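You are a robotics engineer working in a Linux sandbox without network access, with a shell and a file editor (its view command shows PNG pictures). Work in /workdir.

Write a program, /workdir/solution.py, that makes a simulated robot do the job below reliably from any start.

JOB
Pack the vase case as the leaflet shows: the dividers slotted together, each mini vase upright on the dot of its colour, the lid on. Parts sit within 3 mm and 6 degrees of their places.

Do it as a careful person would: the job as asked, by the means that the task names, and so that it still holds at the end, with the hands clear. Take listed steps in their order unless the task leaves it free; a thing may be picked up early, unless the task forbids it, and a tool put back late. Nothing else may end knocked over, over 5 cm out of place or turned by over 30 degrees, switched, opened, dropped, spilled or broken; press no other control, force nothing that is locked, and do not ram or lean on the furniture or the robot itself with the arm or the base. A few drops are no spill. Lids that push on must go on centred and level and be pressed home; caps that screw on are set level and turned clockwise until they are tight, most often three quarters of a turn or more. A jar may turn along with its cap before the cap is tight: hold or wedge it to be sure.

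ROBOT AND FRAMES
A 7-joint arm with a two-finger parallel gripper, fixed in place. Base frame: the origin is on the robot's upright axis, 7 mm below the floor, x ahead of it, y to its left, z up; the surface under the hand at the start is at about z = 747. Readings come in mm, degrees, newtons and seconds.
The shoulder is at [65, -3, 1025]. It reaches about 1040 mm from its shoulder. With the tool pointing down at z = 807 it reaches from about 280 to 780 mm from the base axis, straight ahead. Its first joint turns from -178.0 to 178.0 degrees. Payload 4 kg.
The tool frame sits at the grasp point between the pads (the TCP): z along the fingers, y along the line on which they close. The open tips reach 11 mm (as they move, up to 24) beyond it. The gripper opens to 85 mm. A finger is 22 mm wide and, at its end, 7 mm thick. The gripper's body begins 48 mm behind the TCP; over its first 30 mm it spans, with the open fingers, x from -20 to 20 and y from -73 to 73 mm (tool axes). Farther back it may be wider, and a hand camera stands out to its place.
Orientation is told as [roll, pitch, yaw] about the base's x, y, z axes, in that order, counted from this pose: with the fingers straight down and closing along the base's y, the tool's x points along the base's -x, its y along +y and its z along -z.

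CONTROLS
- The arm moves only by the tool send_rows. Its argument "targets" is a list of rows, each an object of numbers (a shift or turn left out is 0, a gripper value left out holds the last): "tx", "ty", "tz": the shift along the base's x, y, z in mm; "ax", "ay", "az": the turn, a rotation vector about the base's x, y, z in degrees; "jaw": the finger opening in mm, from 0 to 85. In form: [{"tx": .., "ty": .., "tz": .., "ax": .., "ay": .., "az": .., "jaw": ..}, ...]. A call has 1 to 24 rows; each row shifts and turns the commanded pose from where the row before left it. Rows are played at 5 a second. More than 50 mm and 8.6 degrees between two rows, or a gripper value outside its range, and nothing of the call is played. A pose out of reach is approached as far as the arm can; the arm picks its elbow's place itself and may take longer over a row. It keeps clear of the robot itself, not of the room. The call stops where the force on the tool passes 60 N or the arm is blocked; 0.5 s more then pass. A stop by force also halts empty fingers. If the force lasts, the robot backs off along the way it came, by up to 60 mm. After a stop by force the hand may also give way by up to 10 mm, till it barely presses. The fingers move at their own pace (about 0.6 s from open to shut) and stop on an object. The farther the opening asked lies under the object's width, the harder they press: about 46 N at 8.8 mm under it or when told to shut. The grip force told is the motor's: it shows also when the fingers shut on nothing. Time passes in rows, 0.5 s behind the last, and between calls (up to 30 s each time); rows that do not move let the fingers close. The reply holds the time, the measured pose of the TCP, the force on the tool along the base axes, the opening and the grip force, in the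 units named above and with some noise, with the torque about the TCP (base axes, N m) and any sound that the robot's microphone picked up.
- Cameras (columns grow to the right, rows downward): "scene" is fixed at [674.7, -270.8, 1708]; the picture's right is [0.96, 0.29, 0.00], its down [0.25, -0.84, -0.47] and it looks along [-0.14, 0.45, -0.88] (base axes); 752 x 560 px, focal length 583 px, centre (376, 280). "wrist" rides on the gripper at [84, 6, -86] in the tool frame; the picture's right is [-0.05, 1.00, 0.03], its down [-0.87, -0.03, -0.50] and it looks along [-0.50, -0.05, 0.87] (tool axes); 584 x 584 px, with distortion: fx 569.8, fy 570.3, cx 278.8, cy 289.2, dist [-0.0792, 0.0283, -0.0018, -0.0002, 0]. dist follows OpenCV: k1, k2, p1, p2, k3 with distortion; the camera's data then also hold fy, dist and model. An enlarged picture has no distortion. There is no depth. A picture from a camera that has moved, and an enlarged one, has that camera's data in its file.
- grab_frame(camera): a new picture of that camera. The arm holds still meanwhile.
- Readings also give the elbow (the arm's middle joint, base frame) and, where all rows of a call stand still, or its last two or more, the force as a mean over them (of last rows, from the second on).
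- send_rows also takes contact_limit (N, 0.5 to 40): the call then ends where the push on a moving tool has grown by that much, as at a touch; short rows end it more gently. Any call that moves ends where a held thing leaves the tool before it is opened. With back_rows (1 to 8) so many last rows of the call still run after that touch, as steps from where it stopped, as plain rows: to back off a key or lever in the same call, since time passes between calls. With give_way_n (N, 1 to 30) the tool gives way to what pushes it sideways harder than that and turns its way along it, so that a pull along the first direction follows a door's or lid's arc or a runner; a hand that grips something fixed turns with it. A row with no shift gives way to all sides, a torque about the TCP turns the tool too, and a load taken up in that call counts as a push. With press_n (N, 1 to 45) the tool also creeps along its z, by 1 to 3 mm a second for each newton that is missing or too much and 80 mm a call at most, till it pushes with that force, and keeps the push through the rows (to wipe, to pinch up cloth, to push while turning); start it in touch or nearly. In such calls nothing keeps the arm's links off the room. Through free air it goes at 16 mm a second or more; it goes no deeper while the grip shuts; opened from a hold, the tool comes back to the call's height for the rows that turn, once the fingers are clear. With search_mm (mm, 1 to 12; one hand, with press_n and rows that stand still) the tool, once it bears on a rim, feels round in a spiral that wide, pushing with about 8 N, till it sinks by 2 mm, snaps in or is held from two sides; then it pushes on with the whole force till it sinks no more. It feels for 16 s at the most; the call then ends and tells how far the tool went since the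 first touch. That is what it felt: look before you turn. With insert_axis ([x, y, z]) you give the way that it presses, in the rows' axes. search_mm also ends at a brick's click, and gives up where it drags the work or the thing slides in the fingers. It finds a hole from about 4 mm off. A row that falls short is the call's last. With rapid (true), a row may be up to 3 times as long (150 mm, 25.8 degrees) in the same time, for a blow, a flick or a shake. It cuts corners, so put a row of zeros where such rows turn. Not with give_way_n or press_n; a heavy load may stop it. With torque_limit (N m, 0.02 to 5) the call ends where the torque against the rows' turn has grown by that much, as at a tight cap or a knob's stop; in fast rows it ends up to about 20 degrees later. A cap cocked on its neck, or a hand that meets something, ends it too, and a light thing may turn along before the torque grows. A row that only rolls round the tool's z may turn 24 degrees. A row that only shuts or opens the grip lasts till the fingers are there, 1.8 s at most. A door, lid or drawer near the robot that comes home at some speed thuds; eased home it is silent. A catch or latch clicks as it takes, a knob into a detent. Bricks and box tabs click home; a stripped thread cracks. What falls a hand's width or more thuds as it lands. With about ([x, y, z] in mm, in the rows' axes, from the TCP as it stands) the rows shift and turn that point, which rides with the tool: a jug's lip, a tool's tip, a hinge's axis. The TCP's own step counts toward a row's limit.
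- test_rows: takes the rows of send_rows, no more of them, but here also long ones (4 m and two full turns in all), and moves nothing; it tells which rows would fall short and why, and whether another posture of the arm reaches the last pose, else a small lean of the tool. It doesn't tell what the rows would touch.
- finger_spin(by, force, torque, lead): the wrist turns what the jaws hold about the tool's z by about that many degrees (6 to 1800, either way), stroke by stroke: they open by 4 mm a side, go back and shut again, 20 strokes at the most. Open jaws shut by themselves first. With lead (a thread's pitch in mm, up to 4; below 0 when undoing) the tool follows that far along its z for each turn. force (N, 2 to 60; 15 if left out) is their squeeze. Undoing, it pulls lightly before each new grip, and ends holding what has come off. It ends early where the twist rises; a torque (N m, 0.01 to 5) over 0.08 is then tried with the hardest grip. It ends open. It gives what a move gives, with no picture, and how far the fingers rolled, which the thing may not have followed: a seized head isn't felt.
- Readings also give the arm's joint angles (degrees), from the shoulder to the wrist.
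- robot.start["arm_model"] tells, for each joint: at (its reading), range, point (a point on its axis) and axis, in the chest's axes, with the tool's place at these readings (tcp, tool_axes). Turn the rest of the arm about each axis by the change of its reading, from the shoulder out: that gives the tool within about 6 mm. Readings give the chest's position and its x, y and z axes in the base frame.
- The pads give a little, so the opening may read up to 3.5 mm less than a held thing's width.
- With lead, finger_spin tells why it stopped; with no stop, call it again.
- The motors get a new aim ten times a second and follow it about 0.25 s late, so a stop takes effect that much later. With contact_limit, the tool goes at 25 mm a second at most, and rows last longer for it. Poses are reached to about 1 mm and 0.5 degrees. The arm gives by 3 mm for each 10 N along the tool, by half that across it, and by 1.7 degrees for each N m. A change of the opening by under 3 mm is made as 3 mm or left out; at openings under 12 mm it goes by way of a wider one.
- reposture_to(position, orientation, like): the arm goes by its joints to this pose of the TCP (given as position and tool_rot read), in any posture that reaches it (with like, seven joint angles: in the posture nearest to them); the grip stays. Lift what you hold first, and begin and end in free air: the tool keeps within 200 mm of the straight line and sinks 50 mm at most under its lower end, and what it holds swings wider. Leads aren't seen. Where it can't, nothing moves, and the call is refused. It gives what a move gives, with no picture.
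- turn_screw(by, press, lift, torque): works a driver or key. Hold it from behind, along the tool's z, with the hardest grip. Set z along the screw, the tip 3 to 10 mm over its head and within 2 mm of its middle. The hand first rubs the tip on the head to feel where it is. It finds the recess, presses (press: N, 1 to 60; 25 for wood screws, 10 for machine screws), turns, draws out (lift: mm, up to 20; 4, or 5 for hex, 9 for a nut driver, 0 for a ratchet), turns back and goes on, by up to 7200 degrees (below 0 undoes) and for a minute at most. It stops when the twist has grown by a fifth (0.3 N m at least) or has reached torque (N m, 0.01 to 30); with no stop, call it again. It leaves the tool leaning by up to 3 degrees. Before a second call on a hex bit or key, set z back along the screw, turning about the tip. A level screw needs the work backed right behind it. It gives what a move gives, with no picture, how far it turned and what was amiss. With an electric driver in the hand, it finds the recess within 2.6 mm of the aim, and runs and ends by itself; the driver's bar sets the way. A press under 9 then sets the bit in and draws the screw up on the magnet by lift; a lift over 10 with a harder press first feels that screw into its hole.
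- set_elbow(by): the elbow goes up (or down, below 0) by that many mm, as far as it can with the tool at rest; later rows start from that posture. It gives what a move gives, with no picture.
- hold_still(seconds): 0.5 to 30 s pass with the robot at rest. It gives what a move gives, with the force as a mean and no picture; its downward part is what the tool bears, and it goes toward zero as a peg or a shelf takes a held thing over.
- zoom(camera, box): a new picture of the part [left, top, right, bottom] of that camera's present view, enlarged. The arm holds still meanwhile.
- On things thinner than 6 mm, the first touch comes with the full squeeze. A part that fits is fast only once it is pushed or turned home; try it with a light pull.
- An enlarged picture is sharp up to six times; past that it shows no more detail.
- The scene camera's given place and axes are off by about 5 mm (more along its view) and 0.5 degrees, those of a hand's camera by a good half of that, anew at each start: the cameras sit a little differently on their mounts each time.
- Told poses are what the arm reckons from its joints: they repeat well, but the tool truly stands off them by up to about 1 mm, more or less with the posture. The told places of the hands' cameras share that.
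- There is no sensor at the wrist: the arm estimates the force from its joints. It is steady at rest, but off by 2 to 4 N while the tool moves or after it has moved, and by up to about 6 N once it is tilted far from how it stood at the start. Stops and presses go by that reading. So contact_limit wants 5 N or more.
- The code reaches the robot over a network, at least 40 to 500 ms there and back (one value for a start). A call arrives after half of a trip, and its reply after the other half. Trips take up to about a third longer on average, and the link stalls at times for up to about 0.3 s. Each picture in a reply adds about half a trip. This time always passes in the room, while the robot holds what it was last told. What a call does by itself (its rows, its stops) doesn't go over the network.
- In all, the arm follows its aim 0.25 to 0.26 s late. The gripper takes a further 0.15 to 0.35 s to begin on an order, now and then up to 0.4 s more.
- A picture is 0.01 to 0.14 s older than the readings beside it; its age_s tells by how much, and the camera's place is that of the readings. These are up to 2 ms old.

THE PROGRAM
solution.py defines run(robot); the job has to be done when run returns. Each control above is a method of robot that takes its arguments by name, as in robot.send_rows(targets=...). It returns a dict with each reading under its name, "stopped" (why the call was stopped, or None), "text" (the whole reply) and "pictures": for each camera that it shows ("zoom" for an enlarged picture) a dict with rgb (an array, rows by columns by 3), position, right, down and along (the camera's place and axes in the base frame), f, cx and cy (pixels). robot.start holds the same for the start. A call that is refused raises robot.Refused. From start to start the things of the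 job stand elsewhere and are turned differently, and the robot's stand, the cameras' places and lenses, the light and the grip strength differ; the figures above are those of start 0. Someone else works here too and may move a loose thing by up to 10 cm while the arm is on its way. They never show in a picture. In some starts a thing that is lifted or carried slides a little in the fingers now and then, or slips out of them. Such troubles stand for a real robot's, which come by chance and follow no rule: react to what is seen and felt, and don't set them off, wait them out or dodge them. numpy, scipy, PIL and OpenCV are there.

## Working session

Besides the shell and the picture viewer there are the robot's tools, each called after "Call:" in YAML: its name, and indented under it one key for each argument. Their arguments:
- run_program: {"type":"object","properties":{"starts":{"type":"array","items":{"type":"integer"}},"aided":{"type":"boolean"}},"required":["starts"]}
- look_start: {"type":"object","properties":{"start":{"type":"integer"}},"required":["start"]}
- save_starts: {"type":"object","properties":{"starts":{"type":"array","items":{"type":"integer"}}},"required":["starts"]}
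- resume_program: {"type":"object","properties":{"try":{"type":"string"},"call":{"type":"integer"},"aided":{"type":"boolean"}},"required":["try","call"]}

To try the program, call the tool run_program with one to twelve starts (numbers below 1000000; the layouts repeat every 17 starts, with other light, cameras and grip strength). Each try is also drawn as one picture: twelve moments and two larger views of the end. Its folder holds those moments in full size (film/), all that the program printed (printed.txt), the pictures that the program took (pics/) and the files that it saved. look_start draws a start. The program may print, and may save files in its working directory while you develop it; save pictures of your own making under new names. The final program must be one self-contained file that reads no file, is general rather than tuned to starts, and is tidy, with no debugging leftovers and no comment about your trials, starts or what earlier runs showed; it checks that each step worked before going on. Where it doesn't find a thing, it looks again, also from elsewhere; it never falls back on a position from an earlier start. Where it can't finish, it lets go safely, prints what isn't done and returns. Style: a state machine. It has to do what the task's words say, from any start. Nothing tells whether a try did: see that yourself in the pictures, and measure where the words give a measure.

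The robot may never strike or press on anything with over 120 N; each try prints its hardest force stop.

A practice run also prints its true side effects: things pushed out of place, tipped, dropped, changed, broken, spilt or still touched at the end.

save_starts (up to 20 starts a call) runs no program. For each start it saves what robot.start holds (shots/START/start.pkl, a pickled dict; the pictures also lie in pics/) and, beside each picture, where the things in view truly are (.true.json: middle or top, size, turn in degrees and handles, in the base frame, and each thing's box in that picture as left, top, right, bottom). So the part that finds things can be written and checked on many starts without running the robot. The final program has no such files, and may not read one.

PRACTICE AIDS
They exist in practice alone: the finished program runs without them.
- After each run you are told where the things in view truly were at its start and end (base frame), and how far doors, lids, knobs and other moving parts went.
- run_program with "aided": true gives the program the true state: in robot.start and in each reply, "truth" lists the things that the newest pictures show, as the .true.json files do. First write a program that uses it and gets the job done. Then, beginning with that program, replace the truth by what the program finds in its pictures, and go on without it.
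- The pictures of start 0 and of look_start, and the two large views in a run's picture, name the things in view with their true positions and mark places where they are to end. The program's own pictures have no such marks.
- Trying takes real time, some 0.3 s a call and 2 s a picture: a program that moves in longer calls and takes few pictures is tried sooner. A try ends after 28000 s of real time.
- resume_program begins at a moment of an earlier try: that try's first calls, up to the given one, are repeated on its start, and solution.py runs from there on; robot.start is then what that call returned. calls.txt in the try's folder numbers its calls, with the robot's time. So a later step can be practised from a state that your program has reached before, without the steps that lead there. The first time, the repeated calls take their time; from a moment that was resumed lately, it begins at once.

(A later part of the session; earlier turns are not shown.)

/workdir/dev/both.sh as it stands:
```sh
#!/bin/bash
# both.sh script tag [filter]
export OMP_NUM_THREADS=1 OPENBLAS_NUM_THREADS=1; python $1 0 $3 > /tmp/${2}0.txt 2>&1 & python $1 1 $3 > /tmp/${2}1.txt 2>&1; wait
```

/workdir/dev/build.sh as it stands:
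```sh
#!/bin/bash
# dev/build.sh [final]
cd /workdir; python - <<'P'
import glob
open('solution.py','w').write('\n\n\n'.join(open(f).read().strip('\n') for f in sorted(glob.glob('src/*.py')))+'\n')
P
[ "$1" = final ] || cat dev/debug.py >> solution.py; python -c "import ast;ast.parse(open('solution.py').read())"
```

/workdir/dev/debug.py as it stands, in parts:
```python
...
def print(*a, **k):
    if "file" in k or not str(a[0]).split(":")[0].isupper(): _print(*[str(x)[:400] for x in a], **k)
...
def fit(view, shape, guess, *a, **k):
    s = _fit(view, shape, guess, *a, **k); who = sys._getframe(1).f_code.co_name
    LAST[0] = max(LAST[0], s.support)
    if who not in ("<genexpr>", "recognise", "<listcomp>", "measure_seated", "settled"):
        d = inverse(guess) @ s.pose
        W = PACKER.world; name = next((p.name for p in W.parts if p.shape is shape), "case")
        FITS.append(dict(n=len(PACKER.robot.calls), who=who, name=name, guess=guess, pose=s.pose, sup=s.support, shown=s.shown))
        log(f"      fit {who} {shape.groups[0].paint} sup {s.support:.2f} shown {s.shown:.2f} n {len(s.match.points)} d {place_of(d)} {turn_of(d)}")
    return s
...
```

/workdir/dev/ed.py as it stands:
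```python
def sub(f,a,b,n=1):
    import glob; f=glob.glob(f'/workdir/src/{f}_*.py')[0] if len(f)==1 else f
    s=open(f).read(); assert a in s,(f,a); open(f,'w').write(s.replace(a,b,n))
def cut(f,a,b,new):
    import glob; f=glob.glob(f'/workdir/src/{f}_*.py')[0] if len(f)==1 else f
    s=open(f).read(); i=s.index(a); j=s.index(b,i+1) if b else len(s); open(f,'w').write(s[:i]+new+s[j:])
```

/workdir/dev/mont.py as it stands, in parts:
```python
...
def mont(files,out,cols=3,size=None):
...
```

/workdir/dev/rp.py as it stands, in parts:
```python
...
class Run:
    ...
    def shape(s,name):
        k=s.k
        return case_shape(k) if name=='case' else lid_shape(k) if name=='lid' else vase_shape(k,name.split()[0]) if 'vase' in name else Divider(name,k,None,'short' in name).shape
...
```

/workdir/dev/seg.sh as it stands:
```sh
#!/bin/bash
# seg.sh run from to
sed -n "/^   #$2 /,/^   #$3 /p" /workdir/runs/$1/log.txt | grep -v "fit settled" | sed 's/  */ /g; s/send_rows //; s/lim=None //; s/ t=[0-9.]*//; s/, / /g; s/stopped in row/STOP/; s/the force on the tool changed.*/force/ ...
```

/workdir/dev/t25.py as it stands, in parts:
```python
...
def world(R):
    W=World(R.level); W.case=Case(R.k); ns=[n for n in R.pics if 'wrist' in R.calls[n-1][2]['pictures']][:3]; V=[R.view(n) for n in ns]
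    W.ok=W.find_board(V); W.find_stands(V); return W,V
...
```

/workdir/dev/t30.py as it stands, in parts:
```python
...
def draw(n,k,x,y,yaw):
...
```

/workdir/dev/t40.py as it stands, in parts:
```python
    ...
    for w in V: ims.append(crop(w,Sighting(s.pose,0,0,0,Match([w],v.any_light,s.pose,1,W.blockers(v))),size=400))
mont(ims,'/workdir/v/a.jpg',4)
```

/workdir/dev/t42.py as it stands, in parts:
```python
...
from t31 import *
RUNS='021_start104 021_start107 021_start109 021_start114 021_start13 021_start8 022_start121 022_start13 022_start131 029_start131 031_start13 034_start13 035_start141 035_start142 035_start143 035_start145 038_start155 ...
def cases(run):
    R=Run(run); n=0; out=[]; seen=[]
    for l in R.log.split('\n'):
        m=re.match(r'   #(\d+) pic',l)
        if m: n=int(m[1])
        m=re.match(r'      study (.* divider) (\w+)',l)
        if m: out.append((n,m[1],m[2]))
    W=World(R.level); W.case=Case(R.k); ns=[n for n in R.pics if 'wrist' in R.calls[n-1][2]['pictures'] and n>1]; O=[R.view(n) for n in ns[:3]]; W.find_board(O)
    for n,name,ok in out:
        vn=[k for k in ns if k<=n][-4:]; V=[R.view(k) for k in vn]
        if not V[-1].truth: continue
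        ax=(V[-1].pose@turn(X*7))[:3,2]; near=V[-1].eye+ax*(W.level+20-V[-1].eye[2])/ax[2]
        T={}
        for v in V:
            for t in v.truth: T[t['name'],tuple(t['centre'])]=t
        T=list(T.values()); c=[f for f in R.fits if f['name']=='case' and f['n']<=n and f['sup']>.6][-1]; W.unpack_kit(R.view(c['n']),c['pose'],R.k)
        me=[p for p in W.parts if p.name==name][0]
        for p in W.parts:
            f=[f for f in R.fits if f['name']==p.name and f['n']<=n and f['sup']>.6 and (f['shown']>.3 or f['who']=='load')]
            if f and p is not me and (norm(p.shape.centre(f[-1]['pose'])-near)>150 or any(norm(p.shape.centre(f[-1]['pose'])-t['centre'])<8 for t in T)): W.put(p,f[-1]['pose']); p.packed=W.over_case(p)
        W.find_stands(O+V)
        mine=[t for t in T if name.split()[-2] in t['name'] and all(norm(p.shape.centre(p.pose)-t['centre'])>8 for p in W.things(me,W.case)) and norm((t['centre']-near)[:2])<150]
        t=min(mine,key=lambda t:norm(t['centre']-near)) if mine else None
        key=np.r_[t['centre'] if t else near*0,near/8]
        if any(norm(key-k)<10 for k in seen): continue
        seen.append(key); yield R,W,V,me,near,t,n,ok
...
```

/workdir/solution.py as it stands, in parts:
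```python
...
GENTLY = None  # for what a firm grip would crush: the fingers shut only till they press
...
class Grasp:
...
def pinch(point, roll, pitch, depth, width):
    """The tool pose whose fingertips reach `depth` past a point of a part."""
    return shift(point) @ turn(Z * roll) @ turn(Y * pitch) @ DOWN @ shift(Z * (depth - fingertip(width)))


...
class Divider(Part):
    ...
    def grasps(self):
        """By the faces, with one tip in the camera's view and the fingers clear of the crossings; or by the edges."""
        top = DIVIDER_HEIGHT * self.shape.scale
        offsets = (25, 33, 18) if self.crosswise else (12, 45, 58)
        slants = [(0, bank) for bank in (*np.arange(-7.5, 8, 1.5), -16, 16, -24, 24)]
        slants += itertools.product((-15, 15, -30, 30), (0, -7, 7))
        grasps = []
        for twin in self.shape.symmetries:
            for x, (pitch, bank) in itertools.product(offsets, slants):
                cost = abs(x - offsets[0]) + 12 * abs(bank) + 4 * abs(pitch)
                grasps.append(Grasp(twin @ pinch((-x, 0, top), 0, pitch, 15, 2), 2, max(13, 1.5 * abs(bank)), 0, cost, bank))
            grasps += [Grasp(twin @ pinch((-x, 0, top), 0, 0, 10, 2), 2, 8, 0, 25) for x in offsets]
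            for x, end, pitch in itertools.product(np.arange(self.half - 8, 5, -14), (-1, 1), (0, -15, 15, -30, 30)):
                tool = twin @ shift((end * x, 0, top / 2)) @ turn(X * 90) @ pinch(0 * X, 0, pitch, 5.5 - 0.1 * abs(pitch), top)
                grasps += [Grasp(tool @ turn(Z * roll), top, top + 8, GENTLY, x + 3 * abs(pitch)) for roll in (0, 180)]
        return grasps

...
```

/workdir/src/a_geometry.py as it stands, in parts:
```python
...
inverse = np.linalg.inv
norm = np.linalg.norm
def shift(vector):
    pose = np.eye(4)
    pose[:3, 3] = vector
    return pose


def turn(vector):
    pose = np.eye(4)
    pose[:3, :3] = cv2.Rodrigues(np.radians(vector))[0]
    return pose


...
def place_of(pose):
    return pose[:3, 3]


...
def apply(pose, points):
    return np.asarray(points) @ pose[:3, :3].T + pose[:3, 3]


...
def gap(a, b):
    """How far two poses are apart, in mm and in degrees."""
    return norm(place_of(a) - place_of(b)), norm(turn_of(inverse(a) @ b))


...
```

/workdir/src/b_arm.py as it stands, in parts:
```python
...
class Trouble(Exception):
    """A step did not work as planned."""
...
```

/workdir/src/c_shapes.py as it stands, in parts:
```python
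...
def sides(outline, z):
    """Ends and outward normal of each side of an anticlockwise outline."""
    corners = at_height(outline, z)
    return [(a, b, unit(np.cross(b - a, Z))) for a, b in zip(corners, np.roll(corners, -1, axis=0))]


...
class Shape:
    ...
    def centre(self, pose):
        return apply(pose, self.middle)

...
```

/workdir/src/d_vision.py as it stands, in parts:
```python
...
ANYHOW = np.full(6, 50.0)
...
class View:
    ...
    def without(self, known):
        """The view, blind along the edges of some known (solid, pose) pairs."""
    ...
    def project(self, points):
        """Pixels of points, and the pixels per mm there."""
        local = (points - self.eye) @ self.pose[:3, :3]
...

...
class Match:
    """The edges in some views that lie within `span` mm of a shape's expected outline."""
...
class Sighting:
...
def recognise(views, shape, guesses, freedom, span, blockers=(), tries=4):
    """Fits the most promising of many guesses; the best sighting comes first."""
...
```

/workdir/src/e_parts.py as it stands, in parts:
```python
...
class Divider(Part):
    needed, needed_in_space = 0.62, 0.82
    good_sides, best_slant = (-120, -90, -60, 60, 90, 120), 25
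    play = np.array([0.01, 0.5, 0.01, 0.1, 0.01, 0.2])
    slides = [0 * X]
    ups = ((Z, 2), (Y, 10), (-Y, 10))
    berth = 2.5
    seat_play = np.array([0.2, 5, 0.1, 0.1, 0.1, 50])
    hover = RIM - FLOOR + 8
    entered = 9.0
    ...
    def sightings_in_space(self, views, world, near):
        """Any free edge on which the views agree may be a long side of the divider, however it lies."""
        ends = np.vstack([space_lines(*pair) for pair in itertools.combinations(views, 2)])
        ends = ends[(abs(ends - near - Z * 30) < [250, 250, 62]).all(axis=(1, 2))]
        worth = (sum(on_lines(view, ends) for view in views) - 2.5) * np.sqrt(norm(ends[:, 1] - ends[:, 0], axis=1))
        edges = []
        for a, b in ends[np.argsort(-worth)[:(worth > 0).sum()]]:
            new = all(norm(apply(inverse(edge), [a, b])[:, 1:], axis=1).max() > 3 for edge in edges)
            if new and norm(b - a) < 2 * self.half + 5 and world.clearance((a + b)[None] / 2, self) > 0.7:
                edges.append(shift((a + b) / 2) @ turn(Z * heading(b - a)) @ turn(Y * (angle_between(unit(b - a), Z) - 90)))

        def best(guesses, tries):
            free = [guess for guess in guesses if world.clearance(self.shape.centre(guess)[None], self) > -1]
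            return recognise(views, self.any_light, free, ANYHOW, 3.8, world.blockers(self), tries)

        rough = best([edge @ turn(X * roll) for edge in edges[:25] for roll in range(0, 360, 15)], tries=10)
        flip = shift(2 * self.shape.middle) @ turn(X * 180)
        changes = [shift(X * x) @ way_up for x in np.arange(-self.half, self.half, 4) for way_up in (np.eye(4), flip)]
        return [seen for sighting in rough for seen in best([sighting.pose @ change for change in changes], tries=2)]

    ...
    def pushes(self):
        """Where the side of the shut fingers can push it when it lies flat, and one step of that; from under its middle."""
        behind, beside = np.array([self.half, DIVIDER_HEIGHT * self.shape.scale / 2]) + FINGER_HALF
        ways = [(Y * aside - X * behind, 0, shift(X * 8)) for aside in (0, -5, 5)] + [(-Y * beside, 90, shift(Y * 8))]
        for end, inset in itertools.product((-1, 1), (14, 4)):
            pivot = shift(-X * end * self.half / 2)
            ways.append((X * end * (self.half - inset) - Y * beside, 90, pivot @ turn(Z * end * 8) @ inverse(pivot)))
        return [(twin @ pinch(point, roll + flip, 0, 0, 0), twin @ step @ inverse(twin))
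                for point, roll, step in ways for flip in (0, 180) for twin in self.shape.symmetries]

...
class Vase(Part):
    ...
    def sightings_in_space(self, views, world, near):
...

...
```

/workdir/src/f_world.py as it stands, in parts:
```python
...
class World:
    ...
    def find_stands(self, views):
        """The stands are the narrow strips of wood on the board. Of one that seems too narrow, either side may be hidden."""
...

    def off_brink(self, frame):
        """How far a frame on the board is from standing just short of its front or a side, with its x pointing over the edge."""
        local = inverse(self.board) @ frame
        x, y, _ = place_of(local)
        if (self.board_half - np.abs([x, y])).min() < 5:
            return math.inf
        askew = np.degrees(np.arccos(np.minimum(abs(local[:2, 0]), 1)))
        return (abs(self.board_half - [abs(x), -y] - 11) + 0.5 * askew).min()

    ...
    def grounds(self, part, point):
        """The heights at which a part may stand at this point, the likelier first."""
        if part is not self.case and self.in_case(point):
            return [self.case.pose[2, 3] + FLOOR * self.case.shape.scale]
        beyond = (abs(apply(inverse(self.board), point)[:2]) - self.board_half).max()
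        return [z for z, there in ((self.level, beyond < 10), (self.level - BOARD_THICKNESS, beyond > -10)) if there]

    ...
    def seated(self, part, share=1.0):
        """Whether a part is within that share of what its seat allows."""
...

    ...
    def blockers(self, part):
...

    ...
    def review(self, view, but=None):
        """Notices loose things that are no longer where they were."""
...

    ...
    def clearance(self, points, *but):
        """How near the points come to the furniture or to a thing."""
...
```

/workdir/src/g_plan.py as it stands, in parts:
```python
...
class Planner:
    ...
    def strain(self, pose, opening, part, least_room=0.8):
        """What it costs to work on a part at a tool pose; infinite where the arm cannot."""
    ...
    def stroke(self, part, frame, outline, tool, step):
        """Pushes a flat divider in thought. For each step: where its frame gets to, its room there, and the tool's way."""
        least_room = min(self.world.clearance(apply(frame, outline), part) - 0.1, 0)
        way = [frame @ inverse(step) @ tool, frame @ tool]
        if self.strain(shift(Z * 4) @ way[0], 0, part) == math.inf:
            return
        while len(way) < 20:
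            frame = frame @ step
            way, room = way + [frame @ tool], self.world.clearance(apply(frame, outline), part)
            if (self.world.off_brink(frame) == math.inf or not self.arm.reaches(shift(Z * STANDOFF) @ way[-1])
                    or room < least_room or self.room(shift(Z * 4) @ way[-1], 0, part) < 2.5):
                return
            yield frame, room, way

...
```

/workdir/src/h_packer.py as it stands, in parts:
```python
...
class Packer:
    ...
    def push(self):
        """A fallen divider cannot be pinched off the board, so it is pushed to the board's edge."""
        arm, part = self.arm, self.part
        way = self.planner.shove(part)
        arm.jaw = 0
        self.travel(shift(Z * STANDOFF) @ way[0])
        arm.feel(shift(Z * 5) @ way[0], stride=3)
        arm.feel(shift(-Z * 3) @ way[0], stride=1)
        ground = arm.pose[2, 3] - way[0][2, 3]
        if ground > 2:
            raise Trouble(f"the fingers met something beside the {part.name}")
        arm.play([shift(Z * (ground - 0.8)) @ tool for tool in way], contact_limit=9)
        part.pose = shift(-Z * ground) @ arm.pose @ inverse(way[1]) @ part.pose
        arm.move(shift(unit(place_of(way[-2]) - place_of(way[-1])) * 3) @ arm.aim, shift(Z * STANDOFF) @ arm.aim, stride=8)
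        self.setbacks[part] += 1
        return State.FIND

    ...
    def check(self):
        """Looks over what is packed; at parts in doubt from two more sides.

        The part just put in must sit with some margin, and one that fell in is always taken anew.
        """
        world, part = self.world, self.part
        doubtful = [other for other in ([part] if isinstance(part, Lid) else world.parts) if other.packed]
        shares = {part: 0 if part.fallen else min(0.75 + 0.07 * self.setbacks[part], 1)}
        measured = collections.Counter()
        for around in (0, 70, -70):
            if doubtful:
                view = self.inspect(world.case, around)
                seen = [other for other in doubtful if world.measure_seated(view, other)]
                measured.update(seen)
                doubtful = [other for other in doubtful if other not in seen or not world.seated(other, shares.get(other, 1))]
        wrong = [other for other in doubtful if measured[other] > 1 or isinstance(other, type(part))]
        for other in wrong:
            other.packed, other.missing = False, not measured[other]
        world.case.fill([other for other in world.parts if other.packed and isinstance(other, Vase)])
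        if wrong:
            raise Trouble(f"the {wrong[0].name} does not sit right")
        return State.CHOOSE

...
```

```bash
cd /workdir/dev && python - <<'E'
from ed import *
sub('f','''    def off_brink(self, frame):''','''    def beyond(self, point):
        """How far a point is beyond the board's edge."""
        return (abs(apply(inverse(self.board), point)[:2]) - self.board_half).max()

    def off_brink(self, frame):''')
sub('f','''        if (self.board_half - np.abs([x, y])).min() < 5:''','''        if self.beyond(place_of(frame)) > -5:''')
sub('f','''        beyond = (abs(apply(inverse(self.board), point)[:2]) - self.board_half).max()
''','''        beyond = self.beyond(point)
''')
sub('g','''        if self.strain(shift(Z * 4) @ way[0], 0, part) == math.inf:
            return
        while len(way) < 20:''','''        if self.world.beyond(place_of(way[0])) > 0 or self.strain(shift(Z * 4) @ way[0], 0, part) == math.inf:
            return
        while len(way) < 20 and gap(way[1], way[-1])[1] < 35:''')
sub('e','''shift(-X * end * self.half / 2)''','''shift(-X * end * 0.8 * self.half)''')
sub('h','''        if ground > 2:
            raise Trouble(f"the fingers met something beside the {part.name}")''','''        if abs(ground) > 2.2:
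            raise Trouble(f"the fingers did not come down on the board beside the {part.name}")''')
sub('h','''        """Looks over what is packed; at parts in doubt from two more sides.

        The part just put in must sit with some margin, and one that fell in is always taken anew.
        """''','''        """Looks over what is packed; at parts in doubt from two more sides.

        The part just put in must sit with some margin, and one that fell in is always taken anew.
        A divider that gave trouble must pass from two sides, for its height does not show edge on.
        """''')
sub('h','''        measured = collections.Counter()
''','''        measured = collections.Counter()
        passed = collections.Counter({part: -(isinstance(part, Divider) and self.setbacks[part] > 0)})
''')
sub('h','''                doubtful = [other for other in doubtful if other not in seen or not world.seated(other, shares.get(other, 1))]
''','''                passed.update(other for other in seen if world.seated(other, shares.get(other, 1)))
                doubtful = [other for other in doubtful if passed[other] < 1]
''')
E
cd ..; dev/seg.sh 044_start173 540 572 150 | grep -v "n=1 "; grep -c "lid does not go down" runs/03[89]*/log.txt | cut -d: -f2 | tr '\n' ' '
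```

```text
 #541 n=4 p=[347.0 369.6 843.5] r=[0.1 0.0 176.2] F=[1.6 1.3 -0.4] w=17.1 18.4N 
 plan [ 0. 0. 71.44] pitch 0 w 17.1 bank 0.0 True [436.42 125.99 771.78]
CARRY lid cpu 61
 #542 n=17 p=[437.0 126.4 887.5] r=[-0.1 0.0 134.7] F=[1.9 0.9 -1.2] w=17.1 18.2N 
 #546 pic 72
 fit refit_held handle sup 0.89 shown 0.56 n 209 d [0.77 0.06 0.17] [ 0. -0.3 0.01]
 fit refit_held handle sup 0.24 shown 0.61 n 231 d [ 0.49 0.05 -0.01] [ 0. -0.45 -0.01]
 fit refit_held handle sup 0.86 shown 0.56 n 207 d [-3.11 -0.01 0.12] [ 0. -0.26 0.02]
 fit refit_held handle sup 0.26 shown 0.53 n 198 d [1.04 0.04 0.01] [ 0. -1.26 0. ]
 fit refit_held handle sup 0.68 shown 0.58 n 222 d [2.39 0.05 0.11] [-0. 0.35 -0. ]
 fit refit_held handle sup 0.17 shown 0.62 n 236 d [0.68 0.08 0. ] [-0. 0.99 -0. ]
 fit refit_held handle sup 0.57 shown 0.53 n 220 d [-1.18 0.04 0.1 ] [ 0. 0.52 -0. ]
 fit refit_held handle sup 0.21 shown 0.57 n 237 d [-1.36 0.08 -0.04] [ 0. -0.4 -0. ]
 fit refit_held handle sup 0.48 shown 0.66 n 283 d [-0.28 0.01 0.11] [-0. 0.13 0. ]
 fit refit_held handle sup 0.11 shown 0.69 n 295 d [1.62 0.04 0.01] [ 0. -0.97 0. ]
 load lid est [-0.61 0.06 -0.17] [-0. -0.3 -0.01] sup 0.89 true [ 0.51 0.54 -0.4 ] 0 /0.4 
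 confirm case sup 0.82 shown 0.80 d [-0.2 -0.3 0.1] [-0. 0. 0.]
 follow case sup 0.82 shown 0.80 d [-0.2 -0.3 0.1] [-0. 0. 0.]
 = lid [436.48 127.36 816.4 ] ERR [-0.45 1.14 -0.23] yaw -0.3 lean 0.4/0
 = case [436.09 125.89 748.16] ERR [ 0.09 -0.12 0.44] yaw -0.2 lean 0.0/0
SEAT lid cpu 61
 #547 n=3 p=[437.2 126.1 883.7] r=[-0.1 -0.1 134.7] F=[0.4 1.0 -1.0] w=17.1 18.3N 
 #548 n=24 lim=6.0 p=[436.4 126.1 848.7] r=[0.4 0.2 134.7] F=[0.1 -0.2 2.8] w=17.1 17.4N 
 #549 n=4 lim=6.0 p=[436.5 126.2 848.3] r=[0.4 0.2 134.7] F=[1.6 -0.1 0.3] w=17.1 18.0N STOP 4: force
 #550 n=24 p=[436.7 126.2 848.4] r=[0.2 0.2 135.3] F=[1.7 0.3 2.4] w=17.1 18.4N 
 #551 n=24 p=[437.4 126.9 848.2] r=[0.2 0.2 134.9] F=[1.5 2.0 2.8] w=17.1 17.8N 
 #552 n=4 lim=6.0 p=[437.1 126.7 848.1] r=[0.4 0.2 134.9] F=[0.8 1.0 0.6] w=17.1 18.1N STOP 4: force
 #553 pic 73
 fit refit_held handle sup 0.49 shown 0.54 n 199 d [-0.46 0.21 0.03] [-0. 0.65 -0. ]
 fit refit_held handle sup 0.29 shown 0.48 n 181 d [ 0.04 0.19 -0.01] [-0. -0.57 -0.01]
 fit refit_held handle sup 0.32 shown 0.60 n 247 d [-3.38 0.29 0.05] [-0. 0.83 -0. ]
 fit refit_held handle sup 0.24 shown 0.40 n 147 d [ 0.12 0.04 -0.02] [-0. -0.76 -0. ]
 fit refit_held handle sup 0.36 shown 0.61 n 262 d [ 2.17 0.04 -0.01] [-0. -0.16 0.01]
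 fit refit_held handle sup 0.29 shown 0.48 n 207 d [ 2.27 0.05 -0.02] [-0. -0.43 0. ]
 fit refit_held handle sup 0.19 shown 0.47 n 193 d [ 0.16 0.15 -0.01] [0. 0.53 0. ]
 fit refit_held handle sup 0.19 shown 0.35 n 145 d [ 0.07 -0.02 -0.02] [-0. -0.92 -0. ]
 fit refit_held handle sup 0.16 shown 0.64 n 272 d [-0.01 0.07 -0.01] [0. 0.4 0. ]
 fit refit_held handle sup 0.14 shown 0.57 n 243 d [ 0.63 -0.03 -0.01] [-0. -0.96 -0. ]
 load lid est [-0.5 0.27 -0.19] [-0. 0.36 -0.01] sup 0.49 true [ 0.01 0.53 -0.83] 1 /0.6 
 TROUBLE #553 seat: the lid does not go down
 seated [-0.32 -0.85 5.1 ] [0.27 0.53 0.01]
RECOVER lid cpu 62
 #558 n=4 p=[436.6 126.7 878.0] r=[0.1 0.2 134.9] F=[0.7 0.2 -0.7] w=17.1 17.9N 
CARRY lid cpu 62
 #563 pic 74
 fit refit_held handle sup 0.70 shown 0.56 n 209 d [0.26 0.27 0.02] [ 0.01 -0.36 -0. ]
 fit refit_held handle sup 0.34 shown 0.64 n 268 d [-0.98 -0.34 0.05] [-0.01 1.23 0.01]
 fit refit_held handle sup 0.49 shown 0.64 n 265 d [-2.5 0.27 -0.03] [0.01 0.37 0. ]
 fit refit_held handle sup 0.23 shown 0.59 n 246 d [ 0.38 -0.13 0.02] [-0. -1.29 -0. ]
 fit refit_held handle sup 0.49 shown 0.63 n 269 d [2.81 0.16 0.04] [ 0.01 -1.14 0. ]
 fit refit_held handle sup 0.25 shown 0.60 n 222 d [ 0.59 -0.27 0.06] [-0.01 1.01 0.01]
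 fit refit_held handle sup 0.43 shown 0.59 n 242 d [ 0.69 0.48 -0.02] [ 0.02 0.03 -0. ]
 fit refit_held handle sup 0.42 shown 0.57 n 236 d [-1.15 -0.62 0.1 ] [-0.02 0.45 0.01]
 fit refit_held handle sup 0.36 shown 0.68 n 291 d [-0.71 0.39 -0.03] [0.01 0.43 0. ]
 fit refit_held handle sup 0.17 shown 0.69 n 295 d [ 1.21 -0.2 0.03] [-0. -1.41 -0. ]
 load lid est [-0.57 0.53 -0.21] [-0.02 -0.01 -0.01] sup 0.70 true [-0.15 0.93 -1.08] 1 /0.5 
 confirm case sup 0.77 shown 0.79 d [ 0.4 -0.9 -0.1] [-0. -0. 0.2]
 follow case sup 0.77 shown 0.79 d [ 0.4 -0.9 -0.1] [-0. -0. 0.2]
 = lid [435.99 125.88 815.77] ERR [-0.01 0.59 -0.87] yaw -0.2 lean 0.5/1
 = case [435.79 124.97 748.06] ERR [-0.21 -0.03 0.33] yaw 0.1 lean 0.0/0
SEAT lid cpu 63
 #564 n=3 p=[436.2 124.7 883.3] r=[-0.3 0.1 134.9] F=[0.0 -0.5 -1.6] w=17.1 17.8N 
 #565 n=24 lim=6.0 p=[436.7 125.4 847.2] r=[-0.2 0.1 134.9] F=[2.0 0.4 -2.0] w=17.1 18.2N 
 #566 n=4 lim=6.0 p=[436.3 124.9 842.1] r=[-0.4 0.0 134.9] F=[0.6 0.1 1.4] w=17.1 18.0N 
 #568 pic 75
 fit refit_held handle sup 0.56 shown 0.43 n 160 d [-0.55 -0.22 0.06] [-0. 0.61 -0. ]
 fit refit_held handle sup 0.40 shown 0.35 n 132 d [-0.09 -0.07 -0.01] [ 0. -0.29 -0. ]
 fit refit_held handle sup 0.28 shown 0.33 n 138 d [ 0.64 -0.12 0.05] [-0. 0.84 0. ]
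 fit refit_held handle sup 0.32 shown 0.25 n 104 d [-0.52 0.03 -0.01] [ 0. -0.23 -0. ]
 fit refit_held handle sup 0.45 shown 0.45 n 192 d [ 2.39 -0.28 0.03] [ 0. -0.49 0.01]
 fit refit_held handle sup 0.42 shown 0.38 n 161 d [ 2.37 -0.11 -0. ] [ 0. -0.58 0.01]
 fit refit_held handle sup 0.28 shown 0.33 n 138 d [-2.99 -0.15 0.02] [-0. 0.74 0. ]
 fit refit_held handle sup 0.31 shown 0.25 n 105 d [-2.19 0.01 -0.03] [ 0. -0.31 0. ]
 fit refit_held handle sup 0.22 shown 0.54 n 230 d [-0.04 -0.24 0.05] [0. 0.72 0. ]
 fit refit_held handle sup 0.17 shown 0.46 n 195 d [-0.17 0.03 -0.01] [ 0. -0.25 -0. ]
 load lid est [-0.34 0.31 -0.27] [-0.02 0.6 -0.01] sup 0.56 true [-0.26 0.81 -0.85] 0 /0.8 
 #569 n=12 lim=15.0 p=[436.2 125.4 842.1] r=[-0.3 0.0 134.9] F=[0.7 -0.3 1.1] w=17.1 17.8N STOP 11: force
 seated [ 0.03 -0.65 -0.86] [-0.28 0.62 -0.15]
RELEASE lid cpu 63
 #572 n=7 p=[436.7 125.5 891.8] r=[-0.4 0.1 134.9] F=[1.8 0.5 -0.5] w=23.5 0.0N 
0 0 0 0 0 0 0 0 0 0 0 0 0 0 0 0 0 0 
```

```bash
cd /workdir/dev && cat > cmp.py <<'E'
import sys,collections
def rd(t): return {tuple(l.split()[:2]):l.split()[2:] for k in '01' for l in open(f'/tmp/{t}{k}.txt') if l[0]=='0'}
a,b=rd(sys.argv[1]),rd(sys.argv[2])
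for d in (a,b): print(collections.Counter(v[2].rstrip('0123456789') for v in d.values()))
for k in b:
    if k in a and (a[k][2]!=b[k][2] or b[k][2][:2]!='ok'): print(*k,*a[k][:-1],'|',*b[k][2:-1])
for d in (a,b): print('good',sorted(v[3] for v in d.values() if v[3]!='-')[:8],'\n bad',sorted(v[4] for v in d.values() if v[4]!='-' and v[1]=='none')[-6:])
E
python cmp.py old new; grep -h -A8 Traceback /tmp/new?.txt | tail -4
```

```text
Counter({'ok': 58, 'ok-': 8, 'MISS': 5, 'WRONG': 1})
Counter({'ok': 58, 'ok-': 8, 'MISS': 5, 'WRONG': 1})
021:109 167 se T90 WRONG101 - 0.83/161 | MISS - 0.71/125
021:13 134 se T135 MISS - 0.62/122 | ok 0.95/336 0.80/129
035:141 208 fi T90 MISS 0.78/303 0.61/105 | MISS 0.78/303 0.61/105
035:143 66 lo T0 ok 0.83/462 0.68/270 | WRONG6 0.84/432 0.60/131
039:163 73 fi T0 MISS 0.75/258 0.60/85 | MISS 0.76/236 0.46/-46
040:171 70 lo T11 MISS - 0.85/232 | MISS 0.74/333 0.61/151
021:114 142 fi T18 MISS - 0.61/107 | MISS - 0.52/10
good ['0.75/258', '0.78/303', '0.83/462', '0.85/363', '0.86/388', '0.87/400', '0.87/409', '0.88/610'] 
 bad ['0.48/-12', '0.52/27', '0.57/66', '0.68/189', '0.70/210', '0.75/109']
good ['0.74/333', '0.76/236', '0.78/303', '0.84/432', '0.85/363', '0.86/388', '0.87/400', '0.87/409'] 
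 bad ['0.40/-89', '0.46/-35', '0.47/-28', '0.57/66', '0.58/26', '0.68/189']
    R=Run(run); n=0; out=[]; seen=[]
  File "/workdir/dev/rp.py", line 10, in __init__
    p=dict(s.start['pictures']['wrist'],rgb=np.zeros((584,584,3),np.uint8)); s.mount=inverse(s.tool(s.start))@View(p).told
           ~~~~~~~~~~~~~~~~~~~^^^^^^^^^
```

```bash
cd /workdir/dev && grep -h "0.68/189" /tmp/new?.txt; cut -d' ' -f1 /tmp/new?.txt | uniq | tr '\n' ' '; cat > t43.py <<'E'
from t42 import *
ims=[]
for a in sys.argv[1:]:
  run,n0=a.split('/')
  for R,W,V,me,near,t,n,ok in cases(run.replace(':','_start')):
    if n!=int(n0): continue
    known=W.blockers(me)+[(s,W.board) for s in W.stands]; V=[v.without(known) for v in V]
    S=sorted(me.sightings_in_space(V,W,near),key=lambda s:-s.merit); print(a,t,[(round(s.support,2),s.merit,(me.shape.centre(s.pose)-(t['centre'] if t else 0)).round()) for s in S[:3]])
    for w in V:
        im=draw(w,[Sighting(S[0].pose,0,0,0,Match([w],me.any_light,S[0].pose,1,W.blockers(me)))],k=2); c=w.project(np.array(t['centre']) if t else near)[0]*2
        ims.append(cv2.getRectSubPix(im,(800,800),(float(c[0]),float(c[1]))))
    break
mont(ims,'/workdir/v/a.jpg',4,400)
E
python t43.py 035:143/66 021:109/167 021:114/142 | sed 's/np.float64//g; s/np.int64//g; s/array//g'
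```

```text
021:13 173 se none ok- - 0.68/189 9s
021:104 021:109 021:13 022:121 022:131 031:13 035:141 035:143 038:155 039:163 040:171 040:174 040:176 021:107 021:114 021:8 022:13 Traceback  KeyError: 035:143/66 {'name': 'long divider', 'centre': [479.0, 252.0, 768.0], 'size': [153.0, 2.0, 30.0], 'yaw': -65.0, 'tilt': 0, 'foot_top_z': [753.0, 783.0]} [((0.92), (543), ([-2.,  5.,  1.])), ((0.92), (538), ([-2.,  5.,  1.])), ((0.91), (529), ([-2.,  6.,  1.]))]
021:109/167 {'name': 'short divider', 'centre': [517.0, 367.0, 748.0], 'size': [101.0, 2.0, 30.0], 'yaw': 113.0, 'tilt': 90, 'foot_top_z': [747.0, 749.0]} [((0.71), (125), ([  3., -53.,  28.])), ((0.7), (119), ([  3., -53.,  28.])), ((0.67), (111), ([ -0., -61.,  44.]))]
021:114/142 {'name': 'short divider', 'centre': [468.0, 458.0, 761.0], 'size': [98.0, 2.0, 29.0], 'yaw': 50.0, 'tilt': 18, 'foot_top_z': [747.0, 775.0]} [((0.52), (10), ([155., -51.,  -0.])), ((0.52), (9), ([157., -52.,  -0.])), ((0.51), (6), ([157., -54.,  -0.]))]
```

View /workdir/v/a.jpg

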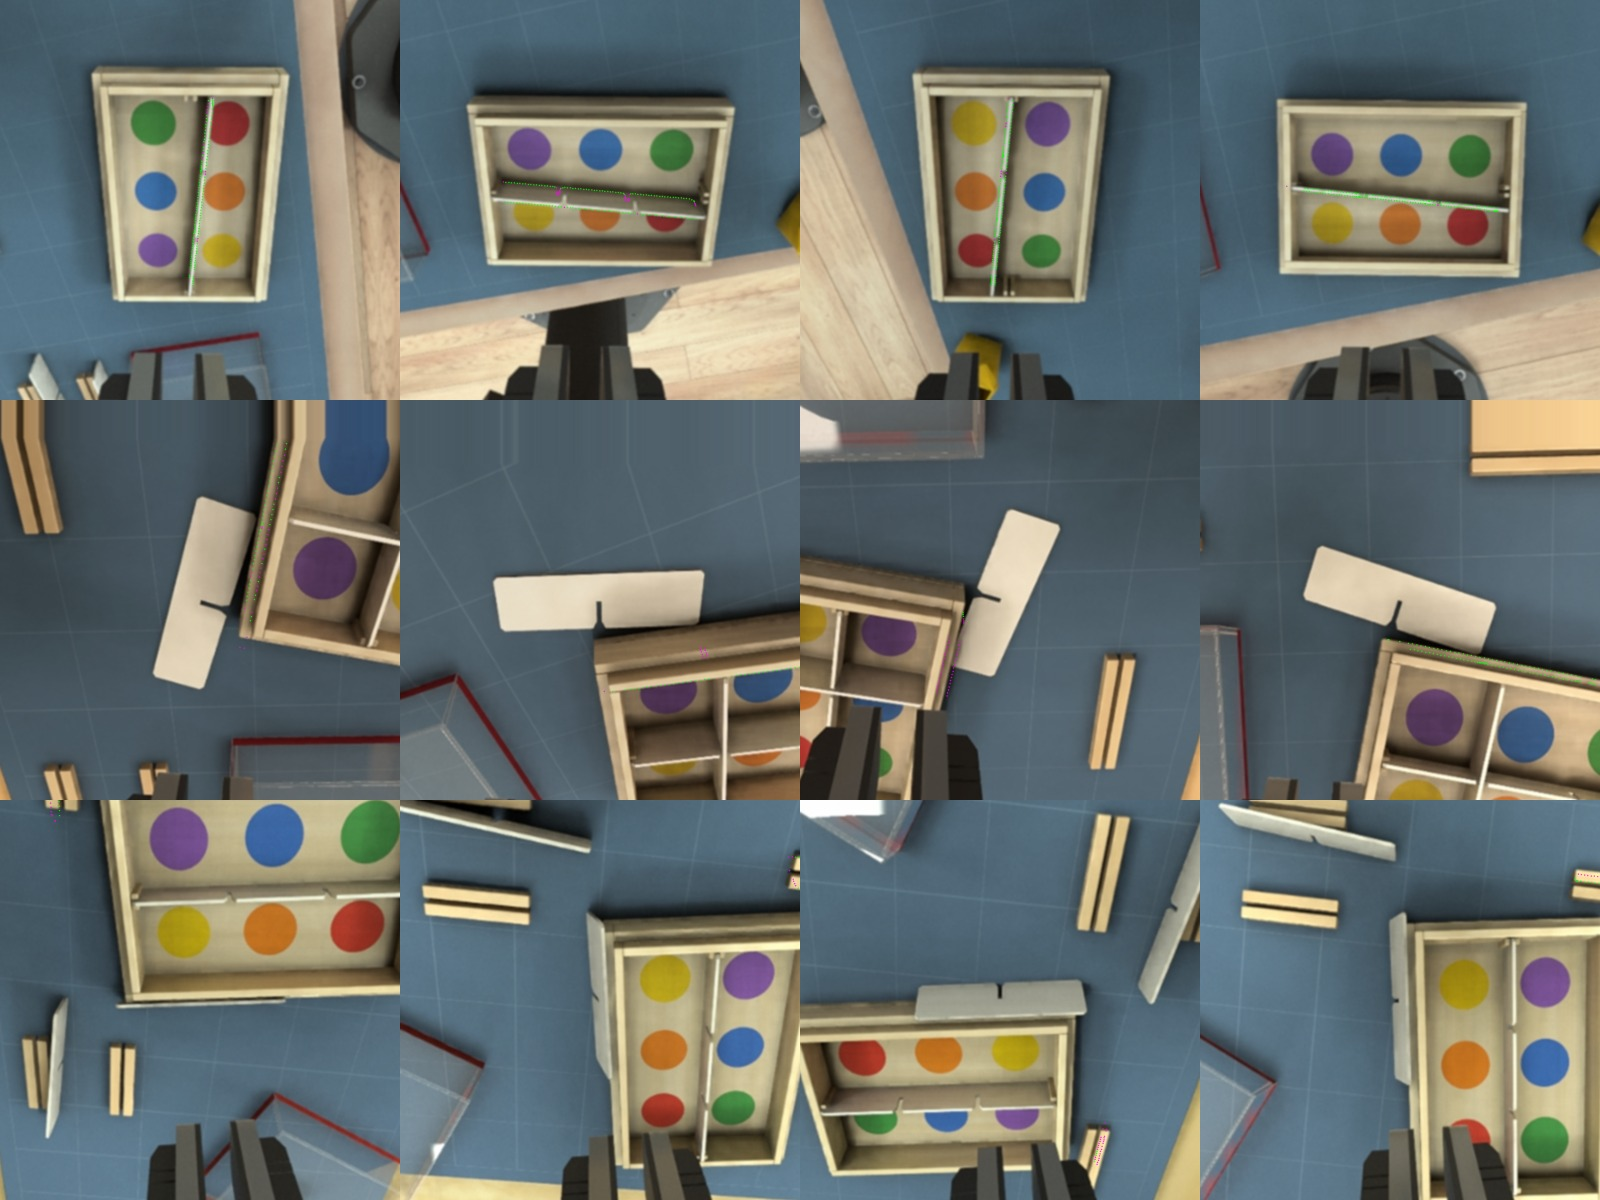

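```bash
cd /workdir/dev && python - <<'E'
from ed import *
sub('e','''        def best(guesses, tries):
            free = [guess for guess in guesses if world.clearance(self.shape.centre(guess)[None], self) > -1]
            return recognise(views, self.any_light, free, ANYHOW, 3.8, world.blockers(self), tries)

        rough = best([edge @ turn(X * roll) for edge in edges[:25] for roll in range(0, 360, 15)], tries=10)
''','''        def best(guesses, free_half, tries):
            spine = self.shape.middle + np.outer(np.linspace(-free_half, free_half, 25), X)
            free = [guess for guess in guesses if world.clearance(apply(guess, spine), self) > -2.2]
            return recognise(views, self.any_light, free, ANYHOW, 3.8, world.blockers(self), tries)

        rough = best([edge @ turn(X * roll) for edge in edges[:25] for roll in range(0, 360, 15)], 10, tries=10)
''')
sub('e','''best([sighting.pose @ change for change in changes], tries=2)''','''best([sighting.pose @ change for change in changes], self.half, tries=2)''')
sub('e','0.62, 0.82','0.62, 0.75')
sub('/workdir/dev/t42.py','''        W.find_stands(O+V)
''','''        W.review(V[-1],but=me); W.find_stands(O+V)
''')
sub('/workdir/dev/t42.py',' 029_start131 031_start13 034_start13',' 031_start13')
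sub('/workdir/dev/t42.py','        if not V[-1].truth: continue\n','        if not V[-1].truth or any(norm(V[-1].eye-e)<8 for e in eyes): continue\n        eyes.append(V[-1].eye)\n')
sub('/workdir/dev/t42.py','seen=[]','seen=[]; eyes=[]')
E
./both.sh t42.py n2; python cmp.py new n2
```

```text
Still running in the background as job /tmp/bash_jobs.1000/9bdee21d5d2c (pid 12285).
```

```bash
cat /tmp/bash_jobs.1000/9bdee21d5d2c/stdout; grep -h -A12 Traceback /tmp/n2?.txt | tail -3
```

```text
Counter({'ok': 58, 'ok-': 8, 'MISS': 5, 'WRONG': 1})
Counter({'ok': 99, 'ok-': 9, 'MISS': 5, 'WRONG': 1})
021:109 167 se T90 MISS - 0.71/125 | MISS - 0.71/125
021:13 134 se T135 ok 0.95/336 0.80/129 | WRONG80 - 0.83/138
035:141 208 fi T90 MISS 0.78/303 0.61/105 | ok 0.78/303 0.61/105
035:143 66 lo T0 WRONG6 0.84/432 0.60/131 | ok 0.93/555 0.60/131
039:163 73 fi T0 MISS 0.76/236 0.46/-46 | ok 0.76/236 0.46/-46
040:171 70 lo T11 MISS 0.74/333 0.61/151 | ok 0.74/333 0.61/151
021:114 142 fi T18 MISS - 0.52/10 | MISS - 0.52/10
good ['0.74/333', '0.76/236', '0.78/303', '0.84/432', '0.85/363', '0.86/388', '0.87/400', '0.87/409'] 
 bad ['0.40/-89', '0.46/-35', '0.47/-28', '0.57/66', '0.58/26', '0.68/189']
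good ['0.74/333', '0.76/236', '0.78/303', '0.83/395', '0.85/363', '0.86/388', '0.87/402', '0.87/406'] 
 bad ['0.46/-35', '0.47/-28', '0.57/66', '0.58/26', '0.67/169', '0.68/189']
```

```bash
cd /workdir/dev && grep -h "MISS\|WRONG" /tmp/n2?.txt; sed -i "s/if f\['name'\]=='case' and f\['n'\]<=n and f\['sup'\]>.6\]/if f['name']=='case' and f['n']<=n and f['sup']>.6 and f['who'] in ('follow','calibrate')]/" t42.py; F=$(grep -h "MISS\|WRONG" /tmp/n2?.txt | cut -d' ' -f1 | sort -u | sed 's/:/_start/; s/$/$/' | paste -sd'|'); ./both.sh t42.py n3 "$F"; python cmp.py n2 n3 | head -12
```

```text
021:109 167 se T90 MISS - 0.71/125 12s
021:13 134 se T135 WRONG80 - 0.83/138 10s
021:114 142 fi T18 MISS - 0.52/10 8s
040:170 179 lo T90 MISS - 0.36/-132 5s
040:170 235 fi T90 MISS - 0.39/-56 5s
040:172 152 lo T0 MISS - 0.22/-356 7s
Counter({'ok': 99, 'ok-': 9, 'MISS': 5, 'WRONG': 1})
Counter({'ok': 24, 'ok-': 2})
021:109 167 se T90 MISS - 0.71/125 | ok 0.93/442 0.49/-11
021:13 134 se T135 WRONG80 - 0.83/138 | ok 0.96/433 0.52/14
040:172 152 lo T0 MISS - 0.22/-356 | ok 0.99/770 0.61/174
021:114 142 fi T18 MISS - 0.52/10 | ok 0.95/307 0.62/40
040:170 179 lo T90 MISS - 0.36/-132 | ok 0.80/461 0.26/-358
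040:170 235 fi T90 MISS - 0.39/-56 | ok 0.97/517 0.43/-76
good ['0.74/333', '0.76/236', '0.78/303', '0.83/395', '0.85/363', '0.86/388', '0.87/402', '0.87/406'] 
 bad ['0.46/-35', '0.47/-28', '0.57/66', '0.58/26', '0.67/169', '0.68/189']
good ['0.80/461', '0.86/388', '0.90/642', '0.91/650', '0.92/560', '0.93/442', '0.94/412', '0.95/307'] 
 bad ['0.67/169', '0.68/189']
```

```bash
cd /workdir/dev && python - <<'E'
from ed import *
sub('e','''            for x, end, pitch in itertools.product(np.arange(self.half - 8, 5, -14), (-1, 1), (0, -15, 15, -30, 30)):
                tool = twin @ shift((end * x, 0, top / 2)) @ turn(X * 90) @ pinch(0 * X, 0, pitch, 5.5 - 0.1 * abs(pitch), top)
                grasps += [Grasp(tool @ turn(Z * roll), top, top + 8, GENTLY, x + 3 * abs(pitch)) for roll in (0, 180)]
''','''            for x, end, (pitch, depth) in itertools.product(np.arange(self.half - 8, 5, -14), (-1, 1), edgewise):
                tool = twin @ shift((end * x, 0, top / 2)) @ turn(X * 90) @ pinch(0 * X, 0, pitch, depth, top)
                cost = x + 30 * (5.5 - depth)
                grasps += [Grasp(tool @ turn(Z * roll), top, top + 8, GENTLY, cost) for roll in (0, 180)]
''')
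sub('e','''(0, -7, 7))
        grasps = []''','''(0, -7, 7))
        edgewise = [(0, 5.5), (0, 3), (-15, 4), (15, 4), (-30, 2.5), (30, 2.5)]
        grasps = []''')
sub('/workdir/dev/debug.py','if p.shape is shape), "case")','if p.shape is shape), "case" if shape is W.case.shape else "?")')
E
cd ..; dev/build.sh; cat dev/x5.py >> solution.py; cat dev/summ.py
```

```text
"""summ.py run-number: verdict from the last truth (aided) + troubles"""
import sys,glob,re,pickle,numpy as np,itertools
for d in sorted(glob.glob(f'/workdir/runs/{sys.argv[1]}_start*'),key=lambda d:int(d.split('start')[-1])):
    log=open(d+'/log.txt').read(); tr=re.findall(r'TROUBLE (#\d+) (\w+): (.*)',log)
    def short(m): return re.sub(r'the arm did not arrive: (stopped in row \d+: )?','',m).replace('the ','').replace(' vase','').replace(' divider','')[:44]
    out=[f"{g[0][0]} {k[0]}:{k[1]}"+(f" x{len(g)}" if len(g)>1 else '') for k,g in ((k,list(g)) for k,g in itertools.groupby(tr,key=lambda t:(t[1],short(t[2]))))]
    sl=[]
    for m in re.finditer(r'#(\d+) pic \d+\n\s+load (\w+) est \[(.*?)\] \[(.*?)\] sup (\S+)(?: true \[(.*?)\] (\d+) /(\S+))?',log):
        e=np.array(m[3].split(),float); t=np.array(m[6].split(),float) if m[6] else e
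        if np.abs(t).max()>2.5 or np.abs(t-e).max()>2.2 or (m[7] and abs(float(m[7])-float(m[8]))>2.5): sl.append(f"#{m[1]} {m[2]} e{e.round().astype(int)} t{t.round().astype(int)} {m[7] or ''}/{m[8] or ''}")
    print(d.split('/')[-1],'lid' if 'CHOOSE lid' in log else 'NOT DONE','CRASH' if 'Traceback' in log else '','heard:'+','.join(re.findall(r"N .*\['(\w+)",log)) if "['" in log else '','; '.join(out[:7]))
    if sl: print('      slides:','; '.join(sl[:4]),len(sl))
```

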